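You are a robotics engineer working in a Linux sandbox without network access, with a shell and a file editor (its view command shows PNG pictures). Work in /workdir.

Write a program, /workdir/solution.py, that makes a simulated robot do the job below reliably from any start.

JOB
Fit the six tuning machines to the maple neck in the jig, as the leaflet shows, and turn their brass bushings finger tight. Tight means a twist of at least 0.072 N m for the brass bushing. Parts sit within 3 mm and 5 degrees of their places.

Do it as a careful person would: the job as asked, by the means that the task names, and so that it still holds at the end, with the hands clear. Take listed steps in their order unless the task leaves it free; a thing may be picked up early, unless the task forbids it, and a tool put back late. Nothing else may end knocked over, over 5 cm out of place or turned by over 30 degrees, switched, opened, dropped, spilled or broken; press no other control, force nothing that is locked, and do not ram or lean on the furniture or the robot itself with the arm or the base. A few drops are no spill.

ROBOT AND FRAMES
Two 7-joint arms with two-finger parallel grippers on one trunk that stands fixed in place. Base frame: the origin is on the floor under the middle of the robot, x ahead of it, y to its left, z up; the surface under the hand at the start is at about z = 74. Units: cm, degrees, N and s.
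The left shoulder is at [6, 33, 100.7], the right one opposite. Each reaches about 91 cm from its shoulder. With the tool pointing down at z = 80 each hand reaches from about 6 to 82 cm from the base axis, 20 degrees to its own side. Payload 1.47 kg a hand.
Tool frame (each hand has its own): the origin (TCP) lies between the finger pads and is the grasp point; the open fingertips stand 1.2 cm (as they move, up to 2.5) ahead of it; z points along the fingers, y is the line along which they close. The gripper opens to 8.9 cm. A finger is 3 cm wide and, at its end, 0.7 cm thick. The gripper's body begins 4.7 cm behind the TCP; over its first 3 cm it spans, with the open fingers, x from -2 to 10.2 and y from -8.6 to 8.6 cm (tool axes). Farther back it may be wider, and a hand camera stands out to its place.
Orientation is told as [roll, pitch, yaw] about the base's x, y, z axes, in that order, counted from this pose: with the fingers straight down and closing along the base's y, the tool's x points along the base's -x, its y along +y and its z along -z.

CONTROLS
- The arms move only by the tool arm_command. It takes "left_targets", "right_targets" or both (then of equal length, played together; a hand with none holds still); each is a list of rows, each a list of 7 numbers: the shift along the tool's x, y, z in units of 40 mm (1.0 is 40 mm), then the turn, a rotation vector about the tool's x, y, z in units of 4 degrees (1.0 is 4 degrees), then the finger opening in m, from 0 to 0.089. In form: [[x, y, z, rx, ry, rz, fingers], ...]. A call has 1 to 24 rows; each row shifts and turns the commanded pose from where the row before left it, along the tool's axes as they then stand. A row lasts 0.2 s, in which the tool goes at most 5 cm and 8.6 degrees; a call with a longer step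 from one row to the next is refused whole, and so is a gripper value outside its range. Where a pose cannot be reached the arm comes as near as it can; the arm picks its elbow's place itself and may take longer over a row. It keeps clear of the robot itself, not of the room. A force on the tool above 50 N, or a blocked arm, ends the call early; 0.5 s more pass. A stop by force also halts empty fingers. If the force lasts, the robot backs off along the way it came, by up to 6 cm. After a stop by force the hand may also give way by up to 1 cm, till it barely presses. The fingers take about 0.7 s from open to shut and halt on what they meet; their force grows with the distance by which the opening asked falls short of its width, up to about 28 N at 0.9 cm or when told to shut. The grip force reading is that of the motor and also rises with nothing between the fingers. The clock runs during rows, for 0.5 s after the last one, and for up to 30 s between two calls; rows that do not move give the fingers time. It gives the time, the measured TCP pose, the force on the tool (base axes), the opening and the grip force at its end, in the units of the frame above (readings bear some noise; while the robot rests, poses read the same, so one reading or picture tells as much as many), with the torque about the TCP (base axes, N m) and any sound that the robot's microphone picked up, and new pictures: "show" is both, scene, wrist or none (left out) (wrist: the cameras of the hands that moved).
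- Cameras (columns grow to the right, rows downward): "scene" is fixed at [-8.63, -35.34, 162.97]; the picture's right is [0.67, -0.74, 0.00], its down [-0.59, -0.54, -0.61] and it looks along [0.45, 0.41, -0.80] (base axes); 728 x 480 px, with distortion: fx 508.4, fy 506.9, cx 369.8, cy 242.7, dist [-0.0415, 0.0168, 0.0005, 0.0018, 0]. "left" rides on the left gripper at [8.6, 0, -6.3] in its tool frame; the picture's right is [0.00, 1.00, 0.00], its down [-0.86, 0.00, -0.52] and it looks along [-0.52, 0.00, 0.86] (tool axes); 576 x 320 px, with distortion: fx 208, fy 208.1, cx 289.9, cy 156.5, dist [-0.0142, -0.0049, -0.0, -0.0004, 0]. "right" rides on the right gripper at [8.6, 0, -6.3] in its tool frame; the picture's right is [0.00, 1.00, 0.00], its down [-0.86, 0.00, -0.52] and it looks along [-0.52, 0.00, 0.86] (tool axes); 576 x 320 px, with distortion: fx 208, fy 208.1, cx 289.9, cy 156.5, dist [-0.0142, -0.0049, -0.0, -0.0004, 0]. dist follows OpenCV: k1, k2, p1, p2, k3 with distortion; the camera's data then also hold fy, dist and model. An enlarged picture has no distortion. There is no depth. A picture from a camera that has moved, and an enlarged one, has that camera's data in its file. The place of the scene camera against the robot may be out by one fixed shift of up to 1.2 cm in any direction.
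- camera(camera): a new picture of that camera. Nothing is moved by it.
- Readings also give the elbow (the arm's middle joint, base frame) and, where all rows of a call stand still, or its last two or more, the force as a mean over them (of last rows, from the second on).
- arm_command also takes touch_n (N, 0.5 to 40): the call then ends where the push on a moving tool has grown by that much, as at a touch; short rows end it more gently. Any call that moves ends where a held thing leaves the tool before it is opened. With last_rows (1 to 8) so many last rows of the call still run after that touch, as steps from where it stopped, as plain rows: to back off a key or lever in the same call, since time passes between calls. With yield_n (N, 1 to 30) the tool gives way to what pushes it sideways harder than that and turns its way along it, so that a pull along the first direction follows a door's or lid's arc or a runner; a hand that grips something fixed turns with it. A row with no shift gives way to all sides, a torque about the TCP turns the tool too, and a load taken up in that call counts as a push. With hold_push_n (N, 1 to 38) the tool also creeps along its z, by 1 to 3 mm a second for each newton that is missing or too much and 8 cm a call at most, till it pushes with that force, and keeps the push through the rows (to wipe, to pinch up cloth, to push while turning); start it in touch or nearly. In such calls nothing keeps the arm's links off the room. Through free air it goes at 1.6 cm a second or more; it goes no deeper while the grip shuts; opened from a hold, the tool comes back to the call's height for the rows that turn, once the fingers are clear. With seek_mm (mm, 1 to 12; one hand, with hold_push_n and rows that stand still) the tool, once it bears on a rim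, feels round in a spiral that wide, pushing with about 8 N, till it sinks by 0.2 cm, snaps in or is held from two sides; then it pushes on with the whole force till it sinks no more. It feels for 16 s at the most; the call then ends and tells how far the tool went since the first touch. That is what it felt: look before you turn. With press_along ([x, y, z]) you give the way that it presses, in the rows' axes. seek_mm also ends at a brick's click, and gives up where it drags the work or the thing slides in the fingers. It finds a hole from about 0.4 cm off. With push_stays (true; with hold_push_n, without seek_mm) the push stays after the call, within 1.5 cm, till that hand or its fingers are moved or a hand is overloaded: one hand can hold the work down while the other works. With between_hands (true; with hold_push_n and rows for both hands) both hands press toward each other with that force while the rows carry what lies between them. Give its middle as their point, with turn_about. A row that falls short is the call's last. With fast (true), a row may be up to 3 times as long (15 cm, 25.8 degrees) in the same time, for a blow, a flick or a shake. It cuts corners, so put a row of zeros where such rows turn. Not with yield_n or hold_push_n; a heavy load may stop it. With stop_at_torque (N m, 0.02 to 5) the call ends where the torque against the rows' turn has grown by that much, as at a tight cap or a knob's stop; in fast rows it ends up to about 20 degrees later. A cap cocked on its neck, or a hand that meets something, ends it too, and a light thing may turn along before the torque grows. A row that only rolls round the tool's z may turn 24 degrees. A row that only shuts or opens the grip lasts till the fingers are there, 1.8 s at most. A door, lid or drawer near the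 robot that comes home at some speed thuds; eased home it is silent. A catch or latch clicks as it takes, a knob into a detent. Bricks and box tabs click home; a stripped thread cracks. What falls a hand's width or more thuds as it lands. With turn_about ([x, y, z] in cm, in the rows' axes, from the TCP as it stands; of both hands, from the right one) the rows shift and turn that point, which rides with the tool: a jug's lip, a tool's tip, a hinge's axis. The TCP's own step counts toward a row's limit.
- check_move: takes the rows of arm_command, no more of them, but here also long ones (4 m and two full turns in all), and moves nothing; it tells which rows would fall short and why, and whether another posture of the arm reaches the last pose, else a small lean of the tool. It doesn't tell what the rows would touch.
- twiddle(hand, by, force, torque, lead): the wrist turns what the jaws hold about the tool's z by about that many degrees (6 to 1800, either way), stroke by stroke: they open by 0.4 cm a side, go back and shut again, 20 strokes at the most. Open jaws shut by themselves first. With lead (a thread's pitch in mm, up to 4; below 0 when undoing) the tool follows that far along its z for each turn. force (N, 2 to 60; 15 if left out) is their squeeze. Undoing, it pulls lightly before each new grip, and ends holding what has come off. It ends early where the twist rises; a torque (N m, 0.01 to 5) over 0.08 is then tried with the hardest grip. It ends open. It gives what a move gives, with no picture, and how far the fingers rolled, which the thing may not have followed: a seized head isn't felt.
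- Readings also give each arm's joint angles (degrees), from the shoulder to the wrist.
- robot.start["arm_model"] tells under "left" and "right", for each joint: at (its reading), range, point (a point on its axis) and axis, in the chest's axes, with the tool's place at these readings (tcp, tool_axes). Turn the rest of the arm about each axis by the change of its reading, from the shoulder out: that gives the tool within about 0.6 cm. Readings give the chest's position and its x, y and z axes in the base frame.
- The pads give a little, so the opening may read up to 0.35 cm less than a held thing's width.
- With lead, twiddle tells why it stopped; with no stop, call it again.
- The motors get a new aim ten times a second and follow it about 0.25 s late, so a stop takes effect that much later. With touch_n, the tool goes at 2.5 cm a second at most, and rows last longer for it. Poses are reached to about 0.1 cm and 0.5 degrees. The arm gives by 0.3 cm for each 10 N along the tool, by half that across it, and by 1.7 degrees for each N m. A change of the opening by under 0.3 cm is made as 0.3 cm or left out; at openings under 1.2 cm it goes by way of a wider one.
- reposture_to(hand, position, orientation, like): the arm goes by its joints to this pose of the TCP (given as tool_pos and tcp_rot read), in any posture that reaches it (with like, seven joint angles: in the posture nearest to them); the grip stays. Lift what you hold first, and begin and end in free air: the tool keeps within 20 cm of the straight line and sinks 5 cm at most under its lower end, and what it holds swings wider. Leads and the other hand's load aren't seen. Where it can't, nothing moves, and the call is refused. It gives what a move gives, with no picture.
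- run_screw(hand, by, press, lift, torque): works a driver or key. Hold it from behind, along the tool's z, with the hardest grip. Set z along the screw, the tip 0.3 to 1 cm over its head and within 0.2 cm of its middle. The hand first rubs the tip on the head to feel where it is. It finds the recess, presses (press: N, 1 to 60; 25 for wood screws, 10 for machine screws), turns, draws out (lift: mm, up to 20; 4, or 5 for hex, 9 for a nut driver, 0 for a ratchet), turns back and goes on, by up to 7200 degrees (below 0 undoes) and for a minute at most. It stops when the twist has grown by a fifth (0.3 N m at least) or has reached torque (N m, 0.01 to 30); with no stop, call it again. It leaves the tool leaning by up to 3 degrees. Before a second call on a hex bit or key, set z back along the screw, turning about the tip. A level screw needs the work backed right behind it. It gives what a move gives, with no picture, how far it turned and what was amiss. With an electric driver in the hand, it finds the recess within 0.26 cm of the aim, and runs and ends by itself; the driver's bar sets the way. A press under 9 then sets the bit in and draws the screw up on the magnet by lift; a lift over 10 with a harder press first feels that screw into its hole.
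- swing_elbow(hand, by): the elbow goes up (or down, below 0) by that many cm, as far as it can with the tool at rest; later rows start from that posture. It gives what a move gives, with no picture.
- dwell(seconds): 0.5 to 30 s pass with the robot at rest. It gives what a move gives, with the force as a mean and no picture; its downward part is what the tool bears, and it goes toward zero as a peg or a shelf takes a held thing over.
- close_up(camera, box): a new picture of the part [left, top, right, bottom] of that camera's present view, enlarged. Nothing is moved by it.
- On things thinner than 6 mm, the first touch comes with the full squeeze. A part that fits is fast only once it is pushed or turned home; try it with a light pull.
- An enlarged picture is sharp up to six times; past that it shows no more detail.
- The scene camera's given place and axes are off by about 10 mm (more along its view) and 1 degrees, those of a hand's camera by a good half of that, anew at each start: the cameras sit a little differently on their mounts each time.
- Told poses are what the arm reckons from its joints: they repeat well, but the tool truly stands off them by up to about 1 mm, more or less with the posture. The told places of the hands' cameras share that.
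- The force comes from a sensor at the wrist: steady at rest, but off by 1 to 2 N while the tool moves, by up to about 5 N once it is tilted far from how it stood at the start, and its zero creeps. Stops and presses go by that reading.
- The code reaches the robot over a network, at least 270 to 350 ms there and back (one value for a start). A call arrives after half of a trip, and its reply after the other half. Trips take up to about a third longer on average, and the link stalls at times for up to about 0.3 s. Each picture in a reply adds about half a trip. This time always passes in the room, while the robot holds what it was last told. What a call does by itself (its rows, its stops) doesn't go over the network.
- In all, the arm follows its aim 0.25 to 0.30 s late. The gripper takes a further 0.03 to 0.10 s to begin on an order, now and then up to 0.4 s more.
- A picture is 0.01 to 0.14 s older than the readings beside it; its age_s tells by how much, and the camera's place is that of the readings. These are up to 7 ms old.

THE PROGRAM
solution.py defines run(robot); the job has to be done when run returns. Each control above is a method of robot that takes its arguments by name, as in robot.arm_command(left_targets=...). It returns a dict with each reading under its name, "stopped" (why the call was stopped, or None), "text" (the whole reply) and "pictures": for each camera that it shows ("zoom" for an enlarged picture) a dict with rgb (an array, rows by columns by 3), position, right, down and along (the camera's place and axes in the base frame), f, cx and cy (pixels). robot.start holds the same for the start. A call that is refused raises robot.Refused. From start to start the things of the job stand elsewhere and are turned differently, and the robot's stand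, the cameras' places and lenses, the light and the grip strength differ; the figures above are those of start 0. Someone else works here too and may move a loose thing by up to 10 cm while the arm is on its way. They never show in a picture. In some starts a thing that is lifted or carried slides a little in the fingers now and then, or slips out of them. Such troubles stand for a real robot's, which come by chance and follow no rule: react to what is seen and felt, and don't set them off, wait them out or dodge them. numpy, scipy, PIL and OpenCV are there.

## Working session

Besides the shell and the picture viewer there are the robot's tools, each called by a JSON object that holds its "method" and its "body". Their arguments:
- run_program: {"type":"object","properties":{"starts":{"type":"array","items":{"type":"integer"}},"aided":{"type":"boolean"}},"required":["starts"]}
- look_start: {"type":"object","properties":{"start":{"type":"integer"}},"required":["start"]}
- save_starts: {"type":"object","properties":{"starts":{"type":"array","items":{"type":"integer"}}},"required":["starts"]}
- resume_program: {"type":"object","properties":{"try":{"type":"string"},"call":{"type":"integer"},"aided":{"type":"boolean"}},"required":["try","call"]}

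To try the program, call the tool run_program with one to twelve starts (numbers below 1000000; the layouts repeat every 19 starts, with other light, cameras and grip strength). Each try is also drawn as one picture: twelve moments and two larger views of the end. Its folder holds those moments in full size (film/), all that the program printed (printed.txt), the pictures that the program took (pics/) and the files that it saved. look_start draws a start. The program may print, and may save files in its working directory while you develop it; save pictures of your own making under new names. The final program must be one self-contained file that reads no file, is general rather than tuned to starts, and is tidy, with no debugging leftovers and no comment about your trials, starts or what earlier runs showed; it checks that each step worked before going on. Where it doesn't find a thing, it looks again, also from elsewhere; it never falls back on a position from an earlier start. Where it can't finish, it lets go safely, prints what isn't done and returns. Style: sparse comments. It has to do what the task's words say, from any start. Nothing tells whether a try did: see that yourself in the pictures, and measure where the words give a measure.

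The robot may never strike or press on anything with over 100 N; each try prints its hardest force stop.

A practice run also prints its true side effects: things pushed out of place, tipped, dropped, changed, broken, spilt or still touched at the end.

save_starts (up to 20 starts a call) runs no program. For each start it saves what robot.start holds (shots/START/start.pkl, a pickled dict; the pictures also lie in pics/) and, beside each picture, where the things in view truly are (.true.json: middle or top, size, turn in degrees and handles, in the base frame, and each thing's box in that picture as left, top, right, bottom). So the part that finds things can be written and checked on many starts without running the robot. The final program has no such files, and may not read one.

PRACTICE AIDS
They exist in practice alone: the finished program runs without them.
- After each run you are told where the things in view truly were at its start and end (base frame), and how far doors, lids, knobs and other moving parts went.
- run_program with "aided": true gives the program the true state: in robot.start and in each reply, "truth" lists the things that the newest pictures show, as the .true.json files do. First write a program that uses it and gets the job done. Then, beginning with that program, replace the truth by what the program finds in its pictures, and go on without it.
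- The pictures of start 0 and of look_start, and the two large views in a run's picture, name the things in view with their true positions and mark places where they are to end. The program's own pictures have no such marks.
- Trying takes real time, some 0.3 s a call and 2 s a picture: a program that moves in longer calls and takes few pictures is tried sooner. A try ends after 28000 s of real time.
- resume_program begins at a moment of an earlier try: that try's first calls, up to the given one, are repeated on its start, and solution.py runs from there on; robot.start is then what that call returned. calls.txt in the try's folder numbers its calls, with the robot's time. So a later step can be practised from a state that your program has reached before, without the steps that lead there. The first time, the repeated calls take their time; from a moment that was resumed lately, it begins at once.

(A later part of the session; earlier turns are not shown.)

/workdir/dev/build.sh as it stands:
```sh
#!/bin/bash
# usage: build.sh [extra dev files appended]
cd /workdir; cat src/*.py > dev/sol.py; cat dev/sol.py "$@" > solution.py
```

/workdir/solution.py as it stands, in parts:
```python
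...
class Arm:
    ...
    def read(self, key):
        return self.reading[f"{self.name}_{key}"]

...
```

```bash
cd /workdir && cat src/k_handle.py src/l_job.py
```

```text
# ---------------------------------------------------------------- picking up and setting down

ALONG = (0, -0.5, 0.5, -0.95, 0.95)


def droop(pitch, along, depth):
    """How far the fingers' lowest corner lies under the point that they hold."""
    return abs(np.sin(np.radians(pitch))) * (1.5 + along * np.sign(pitch)) + np.cos(np.radians(pitch)) * depth


def fitting_holds(part):
    """(cost, tool pose) of holds on an upright part that leave it in the camera's view."""
    if part.kind is Bushing:
        return [(40 * abs(along), part.pose @ held_at(Bushing.handle, yaw, 0, along, 0.5))
                for yaw, along in grid(np.arange(0, 360, 7.5), ALONG)]
    return [(abs(wrap(yaw, 180)) / 3 + abs(pitch), part.pose @ held_at(Tuner.handle, yaw, pitch, 0, 0.8))
            for yaw, pitch in grid(np.arange(-195, 16, 15), (0, 15, -15, 30, -25, 40))]


def landing(kind, grip, floor):
    """The level tool pose that sets a held part down as upright as the fingers' corners allow."""
    along, _, ahead = carry(grip, kind.handle)
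    poses = []
    for pitch in range(-34, 57, 2):
        T = tool_pose((0, 0, 0), 0, pitch)
        T = shift(0, 0, floor - foot(kind.shape, T @ grip)) @ T
        if carry(T @ grip, kind.handle)[2] - floor - droop(pitch, along, TIP - ahead) > 0.1:
            poses.append(T)
    return min(poses, key=lambda T: tilt(T @ grip), default=None)


def righting_holds(part):
    """(cost, tool pose) of holds for setting a part down elsewhere; the more upright, the cheaper."""
    kind, handle = part.kind, carry(part.pose, part.kind.handle)
    lean, height = bearing(part.pose[:3, 2]), handle[2] - foot(kind.shape, part.pose)
    level = min(tilt(part.pose), 180 - tilt(part.pose)) < 6
    states = np.array([tilt(rest) for rest in kind.rests] + [999])
    holds = []
    for yaw, pitch, along, depth in grid((lean, lean + 180), (-30, -20, -10, 0, 10, 20, 30, 40, 48, 55), ALONG, (0.35, 0.7)):
        grip = inv(held_at(handle, yaw, pitch, along, depth)) @ part.pose
        down = landing(kind, grip, 0) if height - droop(pitch, along, depth) > 0.1 else None
        if down is not None:
            result = tilt(down @ grip)
            state = states[states > result - 16].min()
            cost = 2 * state + max(result - state, 0) + abs(pitch) / 8 + 4 * abs(along) - 4 * depth
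            holds += [(cost, held_at(handle, yaw + extra, pitch, along, depth))
                      for extra in (np.arange(0, 180, 10) if level else [0])]
    if kind is Bushing:
        holds += [(500 + 40 * abs(along), held_at(handle, yaw, 0, along, height - 0.2))
                  for yaw, along in grid(np.arange(0, 360, 7.5), ALONG + (-1.2, 1.2))]
    return holds


class Handler(Scout):
    """Picks parts up, and sets them down where they can be taken properly."""

    def best_hold(self, part, holds, least, serves):
        """The arm and the tool pose of the cheapest hold that has room around it and serves its purpose."""
        own = [part.solids[k] for k in (0, 1, 3)] if part.kind is Tuner else []
        solids = [solid for solid in self.room.solids(part) if solid.distance(part.middle) < 35] + own
        poses = [T for _, T in holds]
        options = []
        for rank, arm in enumerate(self.arms_for(part.middle)):
            clear = arm.leeway(poses, part.kind.opening, self.room.table())
            rooms = arm.leeway(poses, part.kind.opening, solids)
            options += [(cost + 25 * rank + 150 * max(0.5 - room, 0) + arm.strain(T), arm, T)
                        for (cost, T), room, above in zip(holds, rooms, clear) if room > least and above > 0.2]
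        return next(((arm, T) for _, arm, T in sorted(options, key=lambda option: option[0])[:150]
                     if serves(arm, inv(T) @ part.pose)), None)

    def pick(self, part, arm, T):
        kind, hold = part.kind, inv(part.pose) @ T
        arm.opening = kind.opening
        self.use(arm).travel(shift(0, 0, 3) @ T)
        view, screens = arm.snap(part.middle, 12), self.room.screens(part.anchor)
        if not any(solid.hides(part.anchor, spot(view.camera)) for solid in screens):
            pose, share = best_fit([view], kind.marks, nearby(part.pose, view), [0.3, 0.3, 0.003, 0.01, 0.01, 2],
                                   [0.3, 0.2, 0.1, 0.06], kind.middle, screens=screens)
            if share < 0.6:
                raise Trouble(f"a {kind.name} has moved")
            part.put(pose)
        T = part.pose @ hold
        arm.move(shift(0, 0, 2.3) @ T)
        if arm.feel(T, 8, 0.5):
            raise Trouble(f"the fingers met something over a {kind.name}")
        arm.grasp(part, kind.handle)
        arm.rise(4.2)

    def gauge(self, arm, view):
        """Measure how the held part sits in the fingers; a large change is a slide along them."""
        kind, tool = arm.held.kind, view.tool
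        expected = tool @ arm.grip
        pose, share = best_fit([view], kind.marks, nearby(expected, view), [0.2, 0.1, 0.004, 0.3, 1.0, 4],
                               [0.25, 0.15, 0.1, 0.06], kind.middle, axes=tool)
        if share < 0.6 or norm(carry(pose, kind.middle) - carry(expected, kind.middle)) > 0.22:
            for drop in (0.2, 0.6, 1.0):
                other, better = fit([view], kind.marks, shift(0, 0, -drop) @ expected, [0.1, 0.1, 0.5, 0.5, 8, 8],
                                    [0.5, 0.3, 0.2, 0.1, 0.06], kind.middle, axes=tool)
                if better > share - 0.02:
                    pose, share = other, better
        if share < 0.45:
            raise Trouble(f"the {kind.name} does not sit in the fingers as it should")
        arm.grip = inv(tool) @ pose

    def insert(self, arm, goal, rim, force, radius):
        """Lower the held part past a rim that high over the goal, also trying spots around it; returns whether it went in."""
        spots = [shift(radius * heading(60 * k)) @ yawed(2.5 * (-1) ** k) for k in range(6 if radius else 0)]
        for offset in [np.eye(4)] + spots:
            T = goal @ offset @ inv(arm.grip)
            arm.move(shift(0, 0, rim + 0.3) @ T, step=1.0)
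            arm.feel(shift(0, 0, -0.35) @ T, force, 0.15)
            if (inv(goal) @ arm.pose @ arm.grip)[2, 3] < 0.42 * rim:
                return True
        return False

    def free_place(self, arm, part, grip):
        """A tool pose that sets the part on bare table, in easy reach of both arms."""
        room = self.room
        down = landing(part.kind, grip, arm.jig[2, 3])
        if down is None:
            return None
        down = shift(-carry(down @ grip, part.kind.middle) * (1, 1, 0)) @ down
        solids, wish = room.solids(part), np.array([min(room.jig[0, 3] - 8, 46), room.jig[1, 3] - 14, TABLE])
        points = carry(room.jig, grid(np.arange(-30, 20, 2.5), np.arange(-45, 45, 2.5), [0.5]))
        free = (room.inside(points) > 6) & (np.min([solid.distance(points) for solid in solids], 0) > 4.5)
        for point in sorted(points[free], key=lambda point: norm(point - wish))[:80]:
            poses = [shift(point * (1, 1, 0)) @ yawed(bearing(point - arm.shoulder) + 180 + angle) @ down
                     for angle in range(-120, 121, 15)]
            rooms = arm.leeway(poses, part.kind.opening, solids + room.table())
            if rooms.max() > 0.2:
                return min((T for T, spare in zip(poses, rooms) if spare > 0.2), key=arm.strain)
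        return None

    def set_down(self, arm):
        """Put a held part on a free place, or else back where it came from."""
        part = arm.held
        T = part.home @ inv(arm.grip) if part.kind is Neck else self.free_place(arm, part, arm.grip)
        T = arm.origin if T is None else T
        self.use(arm).travel(shift(0, 0, 3 if part.kind is Neck else 2) @ T)
        self.let_go(arm, T)

    def let_go(self, arm, T):
        depth, force = (0.6, 8) if arm.held.kind is Neck else (0.25, 3)
        opening = arm.held.kind.opening
        arm.feel(shift(0, 0, -depth) @ T, force, 0.2)
        arm.release(opening)
        arm.rise(4)

    def rearrange(self, part):
        """Set a part down again, more upright or easier to get at."""
        hold = self.best_hold(part, righting_holds(part), 0.05,
                              lambda arm, grip: self.free_place(arm, part, grip) is not None)
        if hold is None:
            part.failures += 2
            raise Trouble(f"a {part.kind.name} cannot be got at")
        self.pick(part, *hold)
        self.set_down(hold[0])

    def fetch(self, kind, goals):
        """Pick up a part in a hold that also serves at one of the goals; returns the arm."""
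        part = self.next_part(kind)
        part.failures += 1
        for _ in range(6):
            self.inspect(part)
            solids = self.room.solids(part)
            hold = tilt(part.pose) < 25 and self.best_hold(
                part, fitting_holds(part), 0.2, lambda arm, grip: arm.fits(goals @ inv(grip), kind.opening, solids))
            if hold:
                self.pick(part, *hold)
                return hold[0]
            self.rearrange(part)
        raise Trouble(f"a {kind.name} would not stand upright")

    def recover(self, arm):
        """Lift a hand and set down what it still holds."""
        part = arm.held
        if part and not arm.holds_on():
            arm.release(part.kind.opening)
            if part.kind is Neck:
                part.put(self.room.lowered(NECK, part.pose))
            else:
                self.forget(part)
        if arm.held:
            arm.glide(arm.lifted(arm.pose, max(arm.pose[2, 3] + 3, TABLE + 11.5)), step=1.0)
            self.set_down(arm)
        elif arm.pose[2, 3] < TABLE + 11:
            arm.fingers(max(arm.opening, arm.read("grip_width"), Bushing.opening))
            arm.glide(raised(arm.pose, TABLE + 11.5), step=1.0)

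    def unload(self, arm):
        """As a last resort, put the held thing straight down, if the table is under it."""
        pose = self.room.lowered(arm.held.kind.shape, arm.pose @ arm.grip)
        if self.room.inside(carry(pose, np.vstack(arm.held.kind.shape))).min() > 0:
            self.let_go(arm, pose @ inv(arm.grip))


# ---------------------------------------------------------------- the job

# Heights over the neck's underside: of the posts' ends, and of a bushing where its thread takes.
POST_END, THREAD_START = FLOOR + POST_TOP - BED, 1.15
TWIST = 0.115  # N m: the 0.072 asked for, with a margin for the sensor
SEARCH_RADII = (0, 0.12, 0.22)


def hole_marks(eye):
    """The rim of a hole with a post in it, in the frame of the neck with its origin under that hole."""
    rim = marks_on(ring(0.524, HEAD_TOP, 30), DARK_INSIDE, 0.06)
    return rim[~covered(rim[:, :3], prism(ring(0.3, 0), HEAD_TOP, POST_END), eye, 0.05)]


def post_marks(eye):
    """The two edges of the chamfer at a post's end, in the same frame."""
    lower = marks_on(ring(0.3, POST_END - 0.2, 24), ANY_EDGE, 0.06)
    return np.vstack([marks_on(ring(0.205, POST_END), ANY_EDGE, 0.05), lower[lower[:, :2] @ unit(eye[:2]) > -0.12]])


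class Job(Handler):
    def __init__(self, robot):
        super().__init__(robot)
        self.tight = set()

    def fitted(self, kind, place):
        return next((part for part in self.room.fitted(kind) if part.place == place), None)

    def sight_jig(self, arm, view, slack=0.1):
        things = [part for part in self.room.parts + [self.room.neck] if part is not arm.held]
        near = [solid for part in things if norm(part.anchor - spot(arm.jig)) < 30 for solid in part.solids]
        if arm.held:
            near += solids_of(arm.held.kind.shape, arm.pose @ arm.grip)
        screens = [Solid(solid.corners, 0.12) for solid in near]
        jig, share = fit([view], jig_marks, arm.jig, [slack, slack, 0.003, 0.01, 0.01, 0.3], [0.2, 0.12, 0.08],
                         screens=screens)
        return jig if share > 0.5 else arm.jig

    # ---- tuning machines

    def fit_tuner(self, place):
        arm = self.fetch(Tuner, self.room.jig @ SEATS[place][None])
        part, seat = arm.held, arm.jig @ SEATS[place]
        arm.travel(shift(0, 0, 5) @ seat @ inv(arm.grip))
        self.gauge(arm, arm.snap(carry(arm.pose @ arm.grip, Tuner.middle), 10))
        arm.move(shift(0, 0, 4.6) @ seat @ inv(arm.grip))
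        if arm.feel(shift(0, 0, 1.1) @ seat @ inv(arm.grip), 6, 0.5):
            self.missed = spot(seat)
            raise Trouble("the tuning machine met something over its pocket")
        for radius in SEARCH_RADII:
            view = arm.snap(carry(seat, (0, 0.5, 1)), 13)
            self.gauge(arm, view)
            seat = self.sight_jig(arm, view) @ SEATS[place]
            if self.insert(arm, seat, PLATE_TOP - FLOOR, 8, radius):
                break
            arm.rise(0.6)
        else:
            raise Trouble("the tuning machine does not go into its pocket")
        arm.release(Tuner.opening)
        arm.rise(3.5)
        if not self.seated(arm, arm.snap(part.middle, 13), place):
            part.failures = -2
            raise Trouble("the tuning machine is not down in its pocket")
        part.put(self.room.jig @ SEATS[place])
        part.place = place

    def seated(self, arm, view, place):
        seat = self.sight_jig(arm, view) @ SEATS[place]
        pose, share = best_fit([view], Tuner.marks, nearby(seat, view), [0.2, 0.2, 0.004, 2, 2, 4],
                               [0.25, 0.15, 0.1, 0.06], Tuner.middle)
        corners = np.array([[0, 0, 1.2], [0, 0, POST_TOP], Tuner.anchor])
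        return share > 0.5 and norm(carry(pose, corners) - carry(seat, corners), axis=1).max() < 0.28

    def check_tuners(self):
        arm = self.use(self.right)
        arm.opening = 8.0
        view = arm.look(carry(arm.jig, (0, 0, PLATE_TOP)), 18, 90, 0, 20)
        for place in range(len(POSTS)):
            part = self.fitted(Tuner, place)
            if not (self.seated(arm, view, place) or self.seated(arm, arm.look(part.middle, 17, 0, 0, 13), place)):
                part.place, part.failures = None, -2
                raise Trouble("a tuning machine has come out of its pocket")

    # ---- the neck

    def measure_neck(self, arm):
        """Look at both ends of the neck, which after a slip may lie askew on something."""
        room, neck = self.room, self.room.neck
        views = [arm.look(carry(neck.pose, (0, y, 2)), 23, 75, 10, 30) for y in (1, 45)]
        pose, share = fit(views, Neck.marks, neck.pose, [1, 1, 0.02, 0.02, 0.05, 3], [0.8, 0.5, 0.3, 0.15, 0.1],
                          Neck.middle, screens=room.furniture())
        if share > 0.85 and pose[2, 3] < room.jig[2, 3] + 0.5:
            neck.home = pose
        else:
            starts = [pose] + [neck.pose @ shift(step) for step in grid((0, -1.5, 1.5), (0, -1.5, 1.5), (0, 2))]
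            pose, share = best_fit(views, Neck.marks, starts, [1.5, 1.5, 2, 4, 6, 4],
                                   [1.5, 1.0, 0.7, 0.5, 0.3, 0.15, 0.1], Neck.middle, axes=neck.pose)
        if share < 0.65:
            self.locate_neck()
            raise Trouble("the neck has moved")
        neck.put(pose)

    def pick_neck(self):
        room, arm = self.room, self.use(self.left)
        self.measure_neck(arm)
        neck, pose, goal = room.neck, room.neck.pose, arm.jig @ shift(0, 0, BED)
        self.take_in(arm.look(neck.middle, 25, 90, 8, 30))
        holds = [tool_pose((0, BALANCE + y, z), 90) for z, y in sorted(
            grid((2.9, 3.3, 3.6), (0, -1, 1, -2, 2)), key=lambda o: 3 * o[0] + abs(o[1]))]
        hold = next((hold for hold in holds if arm.fits([pose @ hold], Neck.opening, room.solids(neck))
                     and arm.reaches(goal @ hold)), None)
        if hold is None:
            part = min(room.parts, key=lambda part: norm(part.middle - neck.middle))
            self.inspect(part)
            self.rearrange(part)
            raise Trouble(f"a {part.kind.name} was in the way of the fingers")
        arm.opening = Neck.opening
        arm.travel(shift(0, 0, 9) @ pose @ hold)
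        pose, share = fit([arm.snap()], Neck.marks, pose, [0.3, 0.02, 0.02, 0.02, 0.02, 0.5], [0.5, 0.3, 0.15],
                          Neck.middle, axes=pose)
        if share < 0.6:
            raise Trouble("the neck has moved")
        neck.put(pose)
        arm.move(shift(0, 0, 3) @ pose @ hold)
        if arm.feel(pose @ hold, 8, 0.5):
            raise Trouble("the fingers met something beside the neck")
        arm.grasp(neck, Neck.middle)
        arm.rise(2)

    def sight_neck(self, watcher):
        """The held neck's pose, from the holder's view of its board and the watcher's view of its head."""
        arm, neck = self.left, self.room.neck
        neck.put(arm.pose @ arm.grip)
        head = watcher.snap(carry(self.room.jig, (0, 0, 7)), 24)
        head.told = arm.jig @ inv(self.sight_jig(watcher, head)) @ head.told
        views = [head, arm.snap(carry(neck.pose, (0, BALANCE, BOARD_TOP)), 14)]
        for reaches in ([0.5, 0.3, 0.15, 0.1], [1.5, 1.0, 0.7, 0.5, 0.3, 0.15, 0.1]):
            pose, share = fit(views, Neck.marks, neck.pose, [0.3, 0.5, 0.5, 2, 0.5, 1], reaches, Neck.middle)
            if share > 0.6:
                arm.grip = inv(arm.pose) @ pose
                return
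        raise Trouble("the neck cannot be made out over the jig")

    def lay_neck(self):
        arm, watcher, room = self.left, self.right, self.room
        if carry(inv(room.jig) @ room.neck.pose, NECK[0])[:, 2].min() > 1:
            self.pick_neck()
            self.set_down(arm)
        self.check_tuners()
        self.pick_neck()
        neck, bed = room.neck, arm.jig @ shift(0, 0, BED)
        arm.travel(shift(0, 0, 7) @ bed @ inv(arm.grip))
        neck.put(arm.pose @ arm.grip)
        watcher.opening = 8.0
        watcher.look(carry(room.jig, (0, 1, 7)), 20, 90, 12, 24)
        self.sight_neck(watcher)
        arm.move(shift(0, 0, 4.6) @ bed @ inv(arm.grip))
        self.sight_neck(watcher)
        if arm.feel(shift(0, 0, 3.0) @ bed @ inv(arm.grip), 8, 0.25):
            raise Trouble("the neck met something on its way down")
        self.sight_neck(watcher)
        arm.move(shift(0, 0, 3.0) @ bed @ inv(arm.grip))
        arm.feel(shift(0, 0, -0.5) @ bed @ inv(arm.grip), 9, 0.2)
        if (inv(bed) @ arm.pose @ arm.grip @ shift(Neck.middle))[2, 3] > BOARD_TOP + 0.45:
            arm.rise(3)
            raise Trouble("the neck does not go down over the posts")
        arm.release(Neck.opening + 0.6)
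        arm.rise(8)
        view = watcher.snap(carry(room.jig, (0, 0, 5)), 24)
        bed = self.sight_jig(watcher, view) @ shift(0, 0, BED)
        pose, share = fit([view], Neck.marks, bed, [0.3, 0.3, 0.5, 1, 1, 1], [0.4, 0.25, 0.15, 0.1], screens=[
            solid for part in room.parts if part.place is not None for solid in solids_of(CHROME[1:2], part.pose, 0.05)])
        if share < 0.5 or norm(spot(inv(bed) @ pose)) > 0.3:
            neck.put(pose)
            raise Trouble("the neck does not lie in the jig")
        neck.put(room.jig @ inv(bed @ shift(0, 0, -BED)) @ pose)
        neck.place = 0

    # ---- bushings

    def fit_bushing(self, place):
        self.tighten(self.fitted(Bushing, place) or self.start_bushing(place))
        self.tight.add(place)

    def start_bushing(self, place):
        """Slide a bushing over a post, down to the thread."""
        hole, spins = shift(*POSTS[place], BED), np.array([yawed(angle) for angle in range(0, 360, 15)])
        arm = self.fetch(Bushing, self.room.jig @ hole @ shift(0, 0, THREAD_START + 0.4) @ spins)
        part, post = arm.held, arm.jig @ hole
        poses = post @ shift(0, 0, THREAD_START + 0.4) @ spins @ inv(arm.grip)
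        rooms = arm.leeway(poses, Bushing.opening, self.room.solids(part))
        spin = spins[np.argmax([min(room, 0.4) - abs(arm.wrist(T) - arm.wrist(arm.aim)) / 1000
                                for room, T in zip(rooms, poses)])]

        for radius in SEARCH_RADII:
            arm.travel(post @ shift(0, 0, POST_END + 1.6) @ spin @ inv(arm.grip))
            view = arm.snap(carry(post, (0, 0, POST_END)), 8)
            self.gauge(arm, view)
            post = self.sight_post(arm, view, post)
            if self.insert(arm, post @ shift(0, 0, THREAD_START) @ spin, POST_END - THREAD_START, 4, radius):
                break
            arm.rise(1.6)
        else:
            raise Trouble("the bushing does not go over the post")
        arm.release(Bushing.opening)
        part.put(post @ shift(0, 0, THREAD_START) @ spin)
        part.place = place
        arm.rise(3)
        return part

    def sight_post(self, arm, view, post):
        screens = solids_of(BRASS, arm.pose @ arm.grip, 0.05)
        slack = [0.2, 0.2, 0.003, 0.01, 0.01, 0.1]
        hole, share = fit([view], hole_marks, post, slack, [0.2, 0.12, 0.07], screens=screens)
        starts = [shift(x, y) @ (hole if share > 0.5 else post) for x, y in grid(*[(0, -0.1, 0.1)] * 2)]
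        end, share = best_fit([view], post_marks, starts, slack, [0.07, 0.05, 0.04], screens=screens)
        return end if share > 0.6 else starts[0]

    def sight_bushing(self, arm, part):
        """Look at a bushing on its post; returns how far its flange is above the neck, if it is there."""
        view = arm.snap(part.middle, 8)
        head = arm.jig[2, 3] + BED + HEAD_TOP
        post = solids_of(CHROME[1:2], shift(part.pose[0, 3], part.pose[1, 3], arm.jig[2, 3] + FLOOR))[0]

        def marks(eye):
            rows = Bushing.marks(eye)
            return rows[(rows[:, 2] > 0.83) & ~post.hides(carry(part.pose, rows[:, :3]), spot(view.camera), 0.03)]

        starts = [raised(part.pose, head + gap - FLANGE_FOOT) @ yawed(spin)
                  for gap, spin in grid((0, 0.3, 0.6, 1.0), Bushing.spins)]
        pose, share = best_fit([view], marks, starts, [0.02, 0.02, 0.5, 0.5, 0.5, 15], [0.25, 0.15, 0.1, 0.06],
                               Bushing.middle)
        if share < 0.6:
            return None
        part.put(pose)
        return pose[2, 3] + FLANGE_FOOT - head

    def sweep(self, arm, axis):
        """The longest run of tool yaws, from high to low, through which the hand can roll about a post."""
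        yaws = bearing(axis - arm.shoulder) + 180 + np.arange(135, -136, -15)
        free = arm.leeway([held_at(axis, yaw) for yaw in yaws], Bushing.opening, self.room.furniture()) > 0.3
        labels, _ = ndimage.label(free)
        return yaws[free & (labels == np.bincount(labels, free).argmax())]

    def tighten(self, part):
        """Run a bushing down by its hexagon, stroke by stroke, and twist it tight."""
        arms = [arm for arm in self.arms if len(self.sweep(arm, part.middle)) > 9]
        if not arms:
            raise Stuck("no hand can turn a bushing there")
        arm = min(arms, key=lambda arm: norm(spot(arm.pose) - part.middle))
        yaws, (x, y, _) = self.sweep(arm, part.middle), spot(part.pose)
        head = arm.jig[2, 3] + BED + HEAD_TOP

        def yaw():
            return yaws.mean() + wrap(tool_angles(arm.aim)[0] - yaws.mean())

        arm.opening = Bushing.opening
        for side in (np.clip(yaw(), yaws[-1], yaws[0]), yaws[1], yaws[-2]):
            self.use(arm).travel(held_at((x, y, head + 3.2), side))
            gap = self.sight_bushing(arm, part)
            if gap is not None:
                break
        else:
            self.forget(part)
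            raise Trouble("the bushing is not on its post")
        head, corner = arm.touch(held_at((x, y, head), side), 0.5), bearing(part.pose[:3, 0])
        arm.rise(0.5)

        def regrip(start):
            T = held_at((x, y, head + gap + FLANGE_TOP - FLANGE_FOOT + 0.06), start)
            if arm.roll(Bushing.opening, yaw() - start, then=[T]):
                raise Trouble("the open fingers met something beside the bushing")

        for _ in range(4500 // int(np.ptp(yaws) - 60)):
            start = yaws[0] - (yaws[0] - corner) % 60
            regrip(start)
            stopped = arm.roll(0.6, start - yaws[-1] - 25, stop_at_torque=0.07)
            gap, width = max(gap - PITCH * (start - yaw()) / 360, 0), arm.read("grip_width")
            if not FLATS - 0.15 < width < FLATS + 0.25:
                gap += 0.08 * np.sign(width - FLATS)
            elif stopped and gap < 0.3:
                regrip(yaw() + 60 * (yaw() < yaws[-1] + 80))
                if arm.twist(TWIST):
                    break
            corner = yaw()
        else:
            raise Trouble("the bushing does not come tight")
        arm.opening = Bushing.opening
        part.put(shift(x, y, head - FLANGE_FOOT) @ yawed(yaw()))
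        arm.rise(3)
        gap = self.sight_bushing(arm, part)
        if gap is None or gap > 0.25:
            raise Trouble("the bushing is not down on the neck")

    def to_do(self):
        """The steps that are left, in the leaflet's order: (name, method, arguments)."""
        places = range(len(POSTS))
        steps = [] if self.ready else [("finding the things", self.get_bearings)]
        steps += [(f"tuning machine {k + 1}", self.fit_tuner, k) for k in places if not self.fitted(Tuner, k)]
        steps += [] if self.ready and self.room.neck.place is not None else [("the neck", self.lay_neck)]
        return steps + [(f"bushing {k + 1}", self.fit_bushing, k) for k in places if k not in self.tight]

    def attempt(self, step, *arguments):
        try:
            step(*arguments)
        except (Trouble, self.robot.Refused) as trouble:
            print(f"{trouble}; trying again")
            for arm in self.arms:
                for remedy in (self.recover, self.recover, self.recover, self.unload):
                    with contextlib.suppress(Trouble, self.robot.Refused):
                        remedy(arm)
                    if not arm.held:
                        break
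                else:
                    raise Stuck(f"there is no safe place for the {arm.held.kind.name}")


def run(robot):
    job, tries = Job(robot), collections.Counter()
    try:
        while job.to_do():
            name, *step = job.to_do()[0]
            tries[name] += 1
            if tries[name] > 10:
                raise Stuck(f"{name} failed again and again")
            job.attempt(*step)
    except Stuck as reason:
        print(f"{reason}; not done: {', '.join(step[0] for step in job.to_do())}")
    for arm in job.arms:
        with contextlib.suppress(Trouble, robot.Refused):
            arm.park()
```

```bash
cd /workdir && cat dev/spy.py dev/quick.py dev/drop.py /tmp/p.py dev/lg.sh dev/st.py dev/show.py; ls dev runs | head -120
```

```text
# ---- dev logging
import pickle, time, traceback, sys, builtins
_LOGF=open('log.txt','a',buffering=1); _PICS=open('pics.pkl','ab'); _ST={'clock':0,'n':0,'truth':None,'t0':time.time()}
def log(*a): builtins.print('%4.0f'%_ST['clock'],*a,file=_LOGF)
def print(*a):
    log('PRINT',*a); builtins.print('%.0f'%_ST['clock'],*a)
def pz(T): return '%s y%.1f t%.1f'%(spot(T).round(2),bearing(T[:3,0]),tilt(T))
_note=Arm.note
def note_spy(self,reply,aim=None):
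    r=_note(self,reply,aim); _ST['clock']=reply['clock']
    extra=[l for l in reply['text'].split('\n') if not l.startswith(('left_','right_','chest','clock')) and 'joints allow' not in l]
    miss=(spot(self.pose)-spot(aim)).round(2) if aim is not None else ''
    log('   mv',self.name[0],spot(self.pose).round(2),tool_angles(self.pose).round(1),'u%.0f'%self.wrist(self.pose),'J',*np.round(self.read('joint angles')).astype(int),'w',self.read('grip_width'),'F',self.read('ft_force'),'M',self.read('wrist_torque'),'miss',miss,extra or '')
    return r
Arm.note=note_spy
_view=View.__init__
def view_spy(self,picture,eye,opening):
    _view(self,picture,eye,opening); _ST['n']+=1; self.n=_ST['n']
    p=dict(picture); p['rgb']=cv2.imencode('.jpg',p['rgb'],[1,97,cv2.IMWRITE_JPEG_SAMPLING_FACTOR,cv2.IMWRITE_JPEG_SAMPLING_FACTOR_444])[1]
    who=[f.name for f in traceback.extract_stack()[-6:-1] if f.name not in('snap','look','<listcomp>','attempt')]
    pickle.dump(dict(n=self.n,picture=p,eye=dict(vars(eye)),opening=opening,who=who,truth=_ST['truth'],clock=_ST['clock']),_PICS); _PICS.flush()
    log('  pic',self.n,who[-1])
View.__init__=view_spy
_fit=fit
def _logfit(who,views,marks_of,T,P,s,about,k):
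    ax=k.get('axes',np.eye(4))[:3,:3]
    log('  fit',who,[v.n for v in views],'%.2f'%s,pz(P),'d',((carry(P,about)-carry(T,about))@ax).round(2),(rotvec(P@inv(T))@ax).round(1))
    pickle.dump(dict(fit=who,views=[v.n for v in views],T=T,P=P,share=s,errors=[v.eye.error.copy() for v in views],told=[v.told for v in views],marks=[marks_of(carry(inv(P),spot(v.camera))) for v in views]),_PICS); _PICS.flush()
def fit(views,marks_of,T,slack,reaches,about=(0,0,0),**k):
    P,s=_fit(views,marks_of,T,slack,reaches,about,**k); who=traceback.extract_stack()[-2].name
    if who not in('identify','<genexpr>','<listcomp>'): _logfit(who,views,marks_of,T,P,s,about,k)
    return P,s
_best_fit=best_fit
def best_fit(views,marks_of,starts,slack,reaches,about=(0,0,0),**k):
    P,s=_best_fit(views,marks_of,starts,slack,reaches,about,**k)
    _logfit(traceback.extract_stack()[-2].name,views,marks_of,starts[0],P,s,about,k)
    return P,s
_identify=identify
def identify(views,kind,point,known):
    P,s=_identify(views,kind,point,known)
    log('  identify',kind.name,[v.n for v in views],'%.2f'%s,pz(P) if P is not None else None,'foot %.2f'%foot(kind.shape,P) if P is not None else '')
    if P is not None: pickle.dump(dict(fit='identify',views=[v.n for v in views],T=P,P=P,share=s,errors=[v.eye.error.copy() for v in views],told=[v.told for v in views],marks=[kind.marks(carry(inv(P),spot(v.camera))) for v in views]),_PICS)
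    return P,s
class Tap:
    def __init__(self,robot): self._r=robot; self.calls=0
    def __getattr__(self,name):
        a=getattr(self._r,name)
        if name in('start','Refused') or not callable(a): return a
        def call(**k):
            self.calls+=1; r=a(**k)
            if r.get('truth') and name in('camera','close_up'):
                _ST['truth']=r['truth']
                hand=[(t['name'][:4],t['centre'],t['yaw'],t['tilt']) for t in r['truth'] if t['name'][0] in 'tbm' and t['foot_top_z'][0]>75.2 and (t['name'][0]!='t' or t['foot_top_z'][0]>76.5 or t['tilt']>1)]
                if hand: log('  truth',*hand)
            return r
        return call
_persist=Job.attempt
def persist_spy(self,step,*a,**k):
    log('STEP',step.__name__,a,'call',self.robot.calls,'real %.0f'%(time.time()-_ST['t0']))
    try:
        st=dict(room=self.room,missed=self.missed,ready=self.ready,tight=self.tight,arms={m.name:{k:v for k,v in vars(m).items() if k not in('robot','reading','first_view')} for m in self.arms})
        open('state_%d.txt'%self.robot.calls,'w').write(freeze(st))
    except Exception as e: log('state',e)
    if STOP_AT and STOP_AT==(step.__name__,*a): raise Stuck('dev stop')
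    r=_persist(self,step,*a,**k)
    if step.__name__=='get_bearings' and self.ready:
        for m in self.arms: log('CAL',m.name,m.eye.error.round(2),pz(m.jig))
        log('PARTS',[(p.kind.name[0],p.middle[:2].round(1).tolist(),round(p.score,2)) for p in self.room.parts],'clutter',[(s.corners.min(0).round().tolist(),s.corners.max(0).round().tolist()) for s in self.room.clutter])
    return r
Job.attempt=persist_spy
import io,base64,zlib
class _P(pickle.Pickler):
    def persistent_id(self,o): return o.__name__ if isinstance(o,type) and o.__name__ in('Room','Part','Solid','Eye','Tuner','Bushing','Neck') else None
    def reducer_override(self,o):
        if type(o).__name__ in('Room','Part','Solid','Eye'): return (object.__new__,(type(o),),dict(vars(o)))
        return NotImplemented
class _U(pickle.Unpickler):
    def persistent_load(self,n): return globals()[n]
def freeze(o): b=io.BytesIO(); _P(b).dump(o); return base64.b64encode(zlib.compress(b.getvalue())).decode()
def thaw(s): return _U(io.BytesIO(zlib.decompress(base64.b64decode(s)))).load()
STOP_AT=None; STATE=None
_init=Job.__init__
def init_spy(self,robot):
    if STATE is None: return _init(self,robot)
    st=thaw(STATE); self.robot=robot; self.room,self.missed,self.ready,self.tight=st['room'],st['missed'],st['ready'],st['tight']
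    for n,v in st['arms'].items():
        a=Arm.__new__(Arm); vars(a).update(v); a.robot=robot; a.reading=robot.start
        if n+'_tool_pos' not in robot.start: a.reading=robot.dwell(seconds=0.5)
        setattr(self,n,a)
    self.arms=(self.left,self.right)
Job.__init__=init_spy
_run=run
def run(robot):
    np.set_printoptions(suppress=True,linewidth=200)
    try: _run(Tap(robot))
    finally: log('END real %.0f'%(time.time()-_ST['t0'])); builtins.print('clock %.0f real %.0f'%(_ST['clock'],time.time()-_ST['t0']))
# ---- dev: tighten one bushing only
_tighten=Job.tighten
QUICK=(0,); PROBE=False
def tighten_quick(self,part):
    if part.place not in QUICK: return
    _tighten(self,part)
    if PROBE:
        arm=min(self.arms,key=lambda a:norm(spot(a.pose)-part.middle))
        def truth():
            r=self.robot.close_up(camera=arm.name,box=[240,120,336,174])
            return [(t['yaw'],t['centre'][2]) for t in r.get('truth',[]) if t['name'][0]=='b' and norm(np.array(t['centre'])-part.middle)<1.5]
        log('PROBE before',truth())
        arm.move(shift(0,0,-3)@arm.aim); arm.fingers(0); log('PROBE shut',arm.read('wrist_torque'),truth())
        for k in range(16):
            arm.send([arm.aim@yawed(2)]*3); log('PROBE',tool_angles(arm.pose)[0].round(1),arm.read('wrist_torque'),arm.read('grip_width'),truth())
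            if arm.read('wrist_torque')[2]<-0.15: break
        arm.fingers(2.3); arm.rise(3); log('PROBE after',truth())
Job.tighten=tighten_quick
# ---- dev: imitate slips by opening the fingers on the way
DROP={'fit_tuner':6,'start_bushing':6,'lay_neck':0}; NEAR=0.6
_rng=None; _travel=Arm.travel; _dropped=set()
def travel_drop(self,T):
    global _rng
    fr=sys._getframe(1); who=fr.f_code.co_name; key=(who,fr.f_locals.get('place'))
    if not self.held or DROP.get(who,0)<=0 or key in _dropped: return _travel(self,T)
    if _rng is None: _rng=np.random.default_rng(int(abs(self.robot.start['left_tool_pos'][0]*1000+self.pose[0,3]*100)))
    _dropped.add(key); DROP[who]-=1
    stops=self.way_to(T); poses=[]; last=self.aim
    for s in stops: poses+=self.course(last,s,2.5); last=s
    d=np.array([norm((spot(P)-spot(T))[:2]) for P in poses])
    k=int(np.argmax(d<_rng.uniform(5,17))) if _rng.random()<NEAR else int(_rng.uniform(0,0.8)*len(poses))
    k=min(max(k-1,0),len(poses)-1)
    all_=poses[:k+3]; first=max(len(all_)-24,0)
    if first: self.follow(all_[:first])
    steps=[inv(a)@b for a,b in zip([self.aim]+all_[first:],all_[first:])]
    wide=self.read('grip_width')+1.0
    rows=[[*map(float,np.r_[spot(s),rotvec(s)].round(5)/4),(wide if i+first>=k else 0)/100] for i,s in enumerate(steps)]
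    self.note(self.robot.arm_command(**{self.name+'_targets':rows}),all_[-1])
    self.fingers(wide); self.fingers(0); log('DROP',self.held.kind.name,spot(self.pose).round(1),'from jig',(spot(self.pose)-spot(self.room.jig))[:2].round(1))
    raise Trouble('dev drop')
Arm.travel=travel_drop
PROBE=True
#!/bin/bash
# lg.sh run from to [nomv]
awk -v a=$2 -v b=$3 '$1>=a && $1<=b' /workdir/runs/$1/log.txt | { [ -n "$4" ] && grep -v '   mv' || cat; } | sed -e 's/J [-0-9 ]*w/w/' -e 's/; the commanded.*//' -e "s/('mapl'[^)]*) *//" -e 's/stopped in row/row/' -e 's/  */ /g' | grep -v 'truth *$' | cut -c1-190
from show import *
import glob,re
exec(open('/workdir/dev/spy.py').read().split('import io,base64,zlib')[1].split('STOP_AT=None')[0].join(['import io,base64,zlib','']))
np.set_printoptions(suppress=True,precision=2,linewidth=220)
def states(run):
    """(clock, file) of the saved states"""
    return [(float(l.split()[0]),f"/workdir/runs/{run}/state_{re.search(r'call (\d+)',l)[1]}.txt") for l in open(f'/workdir/runs/{run}/log.txt') if ' STEP ' in l]
def room_at(run,clock):
    S=states(run); f=[f for c,f in S if c<=clock and c>0] or [S[1][1]]
    return thaw(open(f[-1]).read())['room']
import sys; sys.path.insert(0,'/workdir/dev')
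from data import *
def read(run):
    f=open(f'/workdir/runs/{run}/pics.pkl','rb'); P={}; F=[]
    while True:
        try: d=pickle.load(f)
        except EOFError: break
        if 'fit' in d: F.append(d)
        else:
            e=Eye.__new__(Eye); vars(e).update(d['eye']); p=dict(d['picture']); p['rgb']=cv2.imdecode(p['rgb'],1)
            vars(e).setdefault('offset',np.zeros(3)); d['view']=View(p,e,d['opening']); P[d['n']]=d
    return P,F
def drawn(P,F,n,up=1.5,marks=True):
    v=P[n]['view']; im=cv2.resize(v.rgb,None,fx=up,fy=up,interpolation=cv2.INTER_CUBIC).clip(0,255).astype(np.uint8)
    cols=[(0,255,0),(0,255,255),(255,0,255),(255,255,0)]
    for c,f in enumerate([f for f in F if n in f['views']] if marks else []):
        k=f['views'].index(n); old=v.eye.error,v.told; v.eye.error,v.told=f['errors'][k],f['told'][k]
        pts=carry(f['P'],f['marks'][k][:,:3]); pts=pts[v.shows(pts)]
        for u in v.project(pts): cv2.circle(im,tuple(np.round((u+0.5)*up-0.5).astype(int)),1,cols[c%4],-1)
        v.eye.error,v.told=old
    cv2.putText(im,str(n),(5,20),0,0.6,(255,255,255),2)
    return im
if __name__=='__main__':
    P,F=read(sys.argv[1]); ns=[int(a) for a in sys.argv[2].split(',')]; up=float(sys.argv[3]) if len(sys.argv)>3 else 1.3
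    sheet([drawn(P,F,abs(n),up,n>0) for n in ns],int(sys.argv[4]) if len(sys.argv)>4 else 2)
dev:
build.sh
c1.py
c2.py
data.py
drop.py
e1.py
e2.py
e3.py
e4.py
e5.py
e6.py
e7.py
e8.py
ed.py
layouts.py
lg.sh
lib.py
m1.py
m2.py
m3.py
m4.py
m5.py
m6.py
m_left0.npy
m_right0.npy
mock.py
mont.py
n1.py
quick.py
show.py
sol.py
spy.py
st.py
t1.py
t10.py
t11.py
t12.py
t13.py
t14.py
t15.py
t16.py
t17.py
t18.py
t2.py
t3.py
t4.py
t5.py
t6.py
t7.py
t8.py
t9.py
vis.py

runs:
002_start1
003_start0
005_start0
006_start0
007_start0
008_start0
009_start0
010_start0
011_start0
012_start0
012_start3
013_start0
013_start1
013_start18
013_start3
014_start0
014_start17
014_start18
014_start2
014_start3
014_start6
015_start0
016_start100
016_start101
016_start102
016_start103
016_start104
016_start105
016_start106
016_start107
016_start109
016_start110
016_start111
016_start99
017_start0
017_start2
017_start8
018_start0
018_start1
018_start3
018_start8
019_start0
020_start3
021_start0
022_start0
023_start0
024_start190
024_start191
025_start198
025_start207
026_start193
026_start217
027_start196
027_start200
```

```bash
cd /workdir && cp -r src bak/src_0405 && dev/build.sh dev/spy.py dev/quick.py /tmp/p.py && python -c "import ast;ast.parse(open('solution.py').read())"
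```

```text
(no output)
```

{"method": "run_program", "body": {"starts": [197,208], "aided": true}}

```text
start 197: the program ran to its end; ended at 969 s after 461 calls; force stops 0; side effects: none; picture: runs/028_start197/film.png
truly, at the start (base frame, cm): maple neck middle [31.5, 42.8, 75.4], turned 88.0 degrees; tuning machine middle [42.2, -1.4, 75.9], turned -119.0 degrees; tuning machine middle [62.3, -16.6, 75.9], turned 2.0 degrees; tuning machine middle [46.7, -9.3, 75.9], turned -1.0 degrees; tuning machine middle [52.2, -1.4, 75.9], turned -93.0 degrees; tuning machine middle [55.8, -16.2, 75.9], turned -56.0 degrees; tuning machine middle [60.8, -4.5, 75.9], turned 65.0 degrees; brass bushing middle [49.8, 3.3, 74.7], turned -178.0 degrees; brass bushing middle [38.8, -20.8, 74.7], turned 108.0 degrees; brass bushing middle [46.2, -16.7, 74.7], turned -77.0 degrees; brass bushing middle [28.4, -15.4, 74.7], turned 99.0 degrees; brass bushing middle [53.2, 3.5, 74.7], turned -147.0 degrees; brass bushing middle [40.6, 23.5, 74.7], turned 156.0 degrees; small peg board middle [33.5, -6.0, 74.9], turned -90.0 degrees; leaflet middle [67.5, 21.9, 87.3], turned -86.0 degrees
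truly, at the end (base frame, cm): maple neck middle [48.5, 34.6, 79.0], turned -90.0 degrees; tuning machine middle [44.9, 13.4, 78.3], turned 90.0 degrees; tuning machine middle [44.9, 9.6, 78.3], turned 90.0 degrees; tuning machine middle [52.1, 9.1, 78.3], turned -90.0 degrees; tuning machine middle [52.1, 16.7, 78.3], turned -91.0 degrees; tuning machine middle [44.9, 17.2, 78.3], turned 90.0 degrees; tuning machine middle [52.1, 12.9, 78.3], turned -90.0 degrees; brass bushing middle [50.6, 17.0, 78.9], turned 157.0 degrees; brass bushing middle [46.4, 9.4, 79.5], turned 135.0 degrees; brass bushing middle [46.4, 17.0, 79.5], turned -56.0 degrees; brass bushing middle [46.4, 13.2, 79.5], turned 105.0 degrees; brass bushing middle [50.6, 13.1, 79.5], turned -136.0 degrees; brass bushing middle [50.6, 9.3, 79.5], turned 149.0 degrees
378 the tuning machine slipped out of the fingers; trying again
446 a tuning machine is not where it was; trying again
clock 969 real 769

start 208: the program ran to its end; ended at 941 s after 492 calls; force stops 0; side effects: none; picture: runs/028_start208/film.png
truly, at the start (base frame, cm): maple neck middle [35.5, 22.3, 75.4], turned 81.0 degrees; tuning machine middle [48.2, -15.1, 75.9], turned -99.0 degrees; tuning machine middle [58.1, -33.4, 75.9], turned -23.0 degrees; tuning machine middle [65.9, -16.6, 75.9], turned -1.0 degrees; tuning machine middle [55.1, -25.5, 75.9], turned -177.0 degrees; tuning machine middle [48.9, -38.7, 75.9], turned -124.0 degrees; tuning machine middle [45.3, -28.5, 75.9], turned 40.0 degrees; brass bushing middle [39.2, -30.6, 74.7], turned 82.0 degrees; brass bushing middle [47.7, -22.7, 74.7], turned -176.0 degrees; brass bushing middle [40.2, -12.0, 74.7], turned -92.0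 degrees; brass bushing middle [35.9, -25.6, 74.7], turned -25.0 degrees; brass bushing middle [32.3, -12.1, 75.7], turned 169.0 degrees; brass bushing middle [62.0, -17.5, 74.7], turned -117.0 degrees; leaflet middle [66.7, 11.0, 87.3], turned -85.0 degrees; small peg board middle [32.3, -15.2, 74.9], turned -103.0 degrees
truly, at the end (base frame, cm): maple neck middle [48.5, 19.6, 79.0], turned -90.0 degrees; tuning machine middle [52.1, 1.7, 78.3], turned -91.0 degrees; tuning machine middle [44.9, -1.6, 78.3], turned 90.0 degrees; tuning machine middle [52.1, -2.1, 78.3], turned -89.0 degrees; tuning machine middle [52.1, -5.9, 78.3], turned -89.0 degrees; tuning machine middle [44.9, -5.4, 78.3], turned 90.0 degrees; tuning machine middle [44.9, 2.2, 78.3], turned 89.0 degrees; brass bushing middle [46.4, 1.9, 79.5], turned 115.0 degrees; brass bushing middle [50.6, -1.8, 79.5], turned -153.0 degrees; brass bushing middle [46.4, -1.9, 79.5], turned -87.0 degrees; brass bushing middle [50.6, -5.6, 79.5], turned 1.0 degrees; brass bushing middle [46.4, -5.7, 79.5], turned 164.0 degrees; brass bushing middle [50.6, 2.0, 78.9], turned -126.0 degrees; small peg board middle [32.3, -15.1, 74.9], turned -103.0 degrees
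397 a tuning machine has moved; trying again
clock 940 real 764
```

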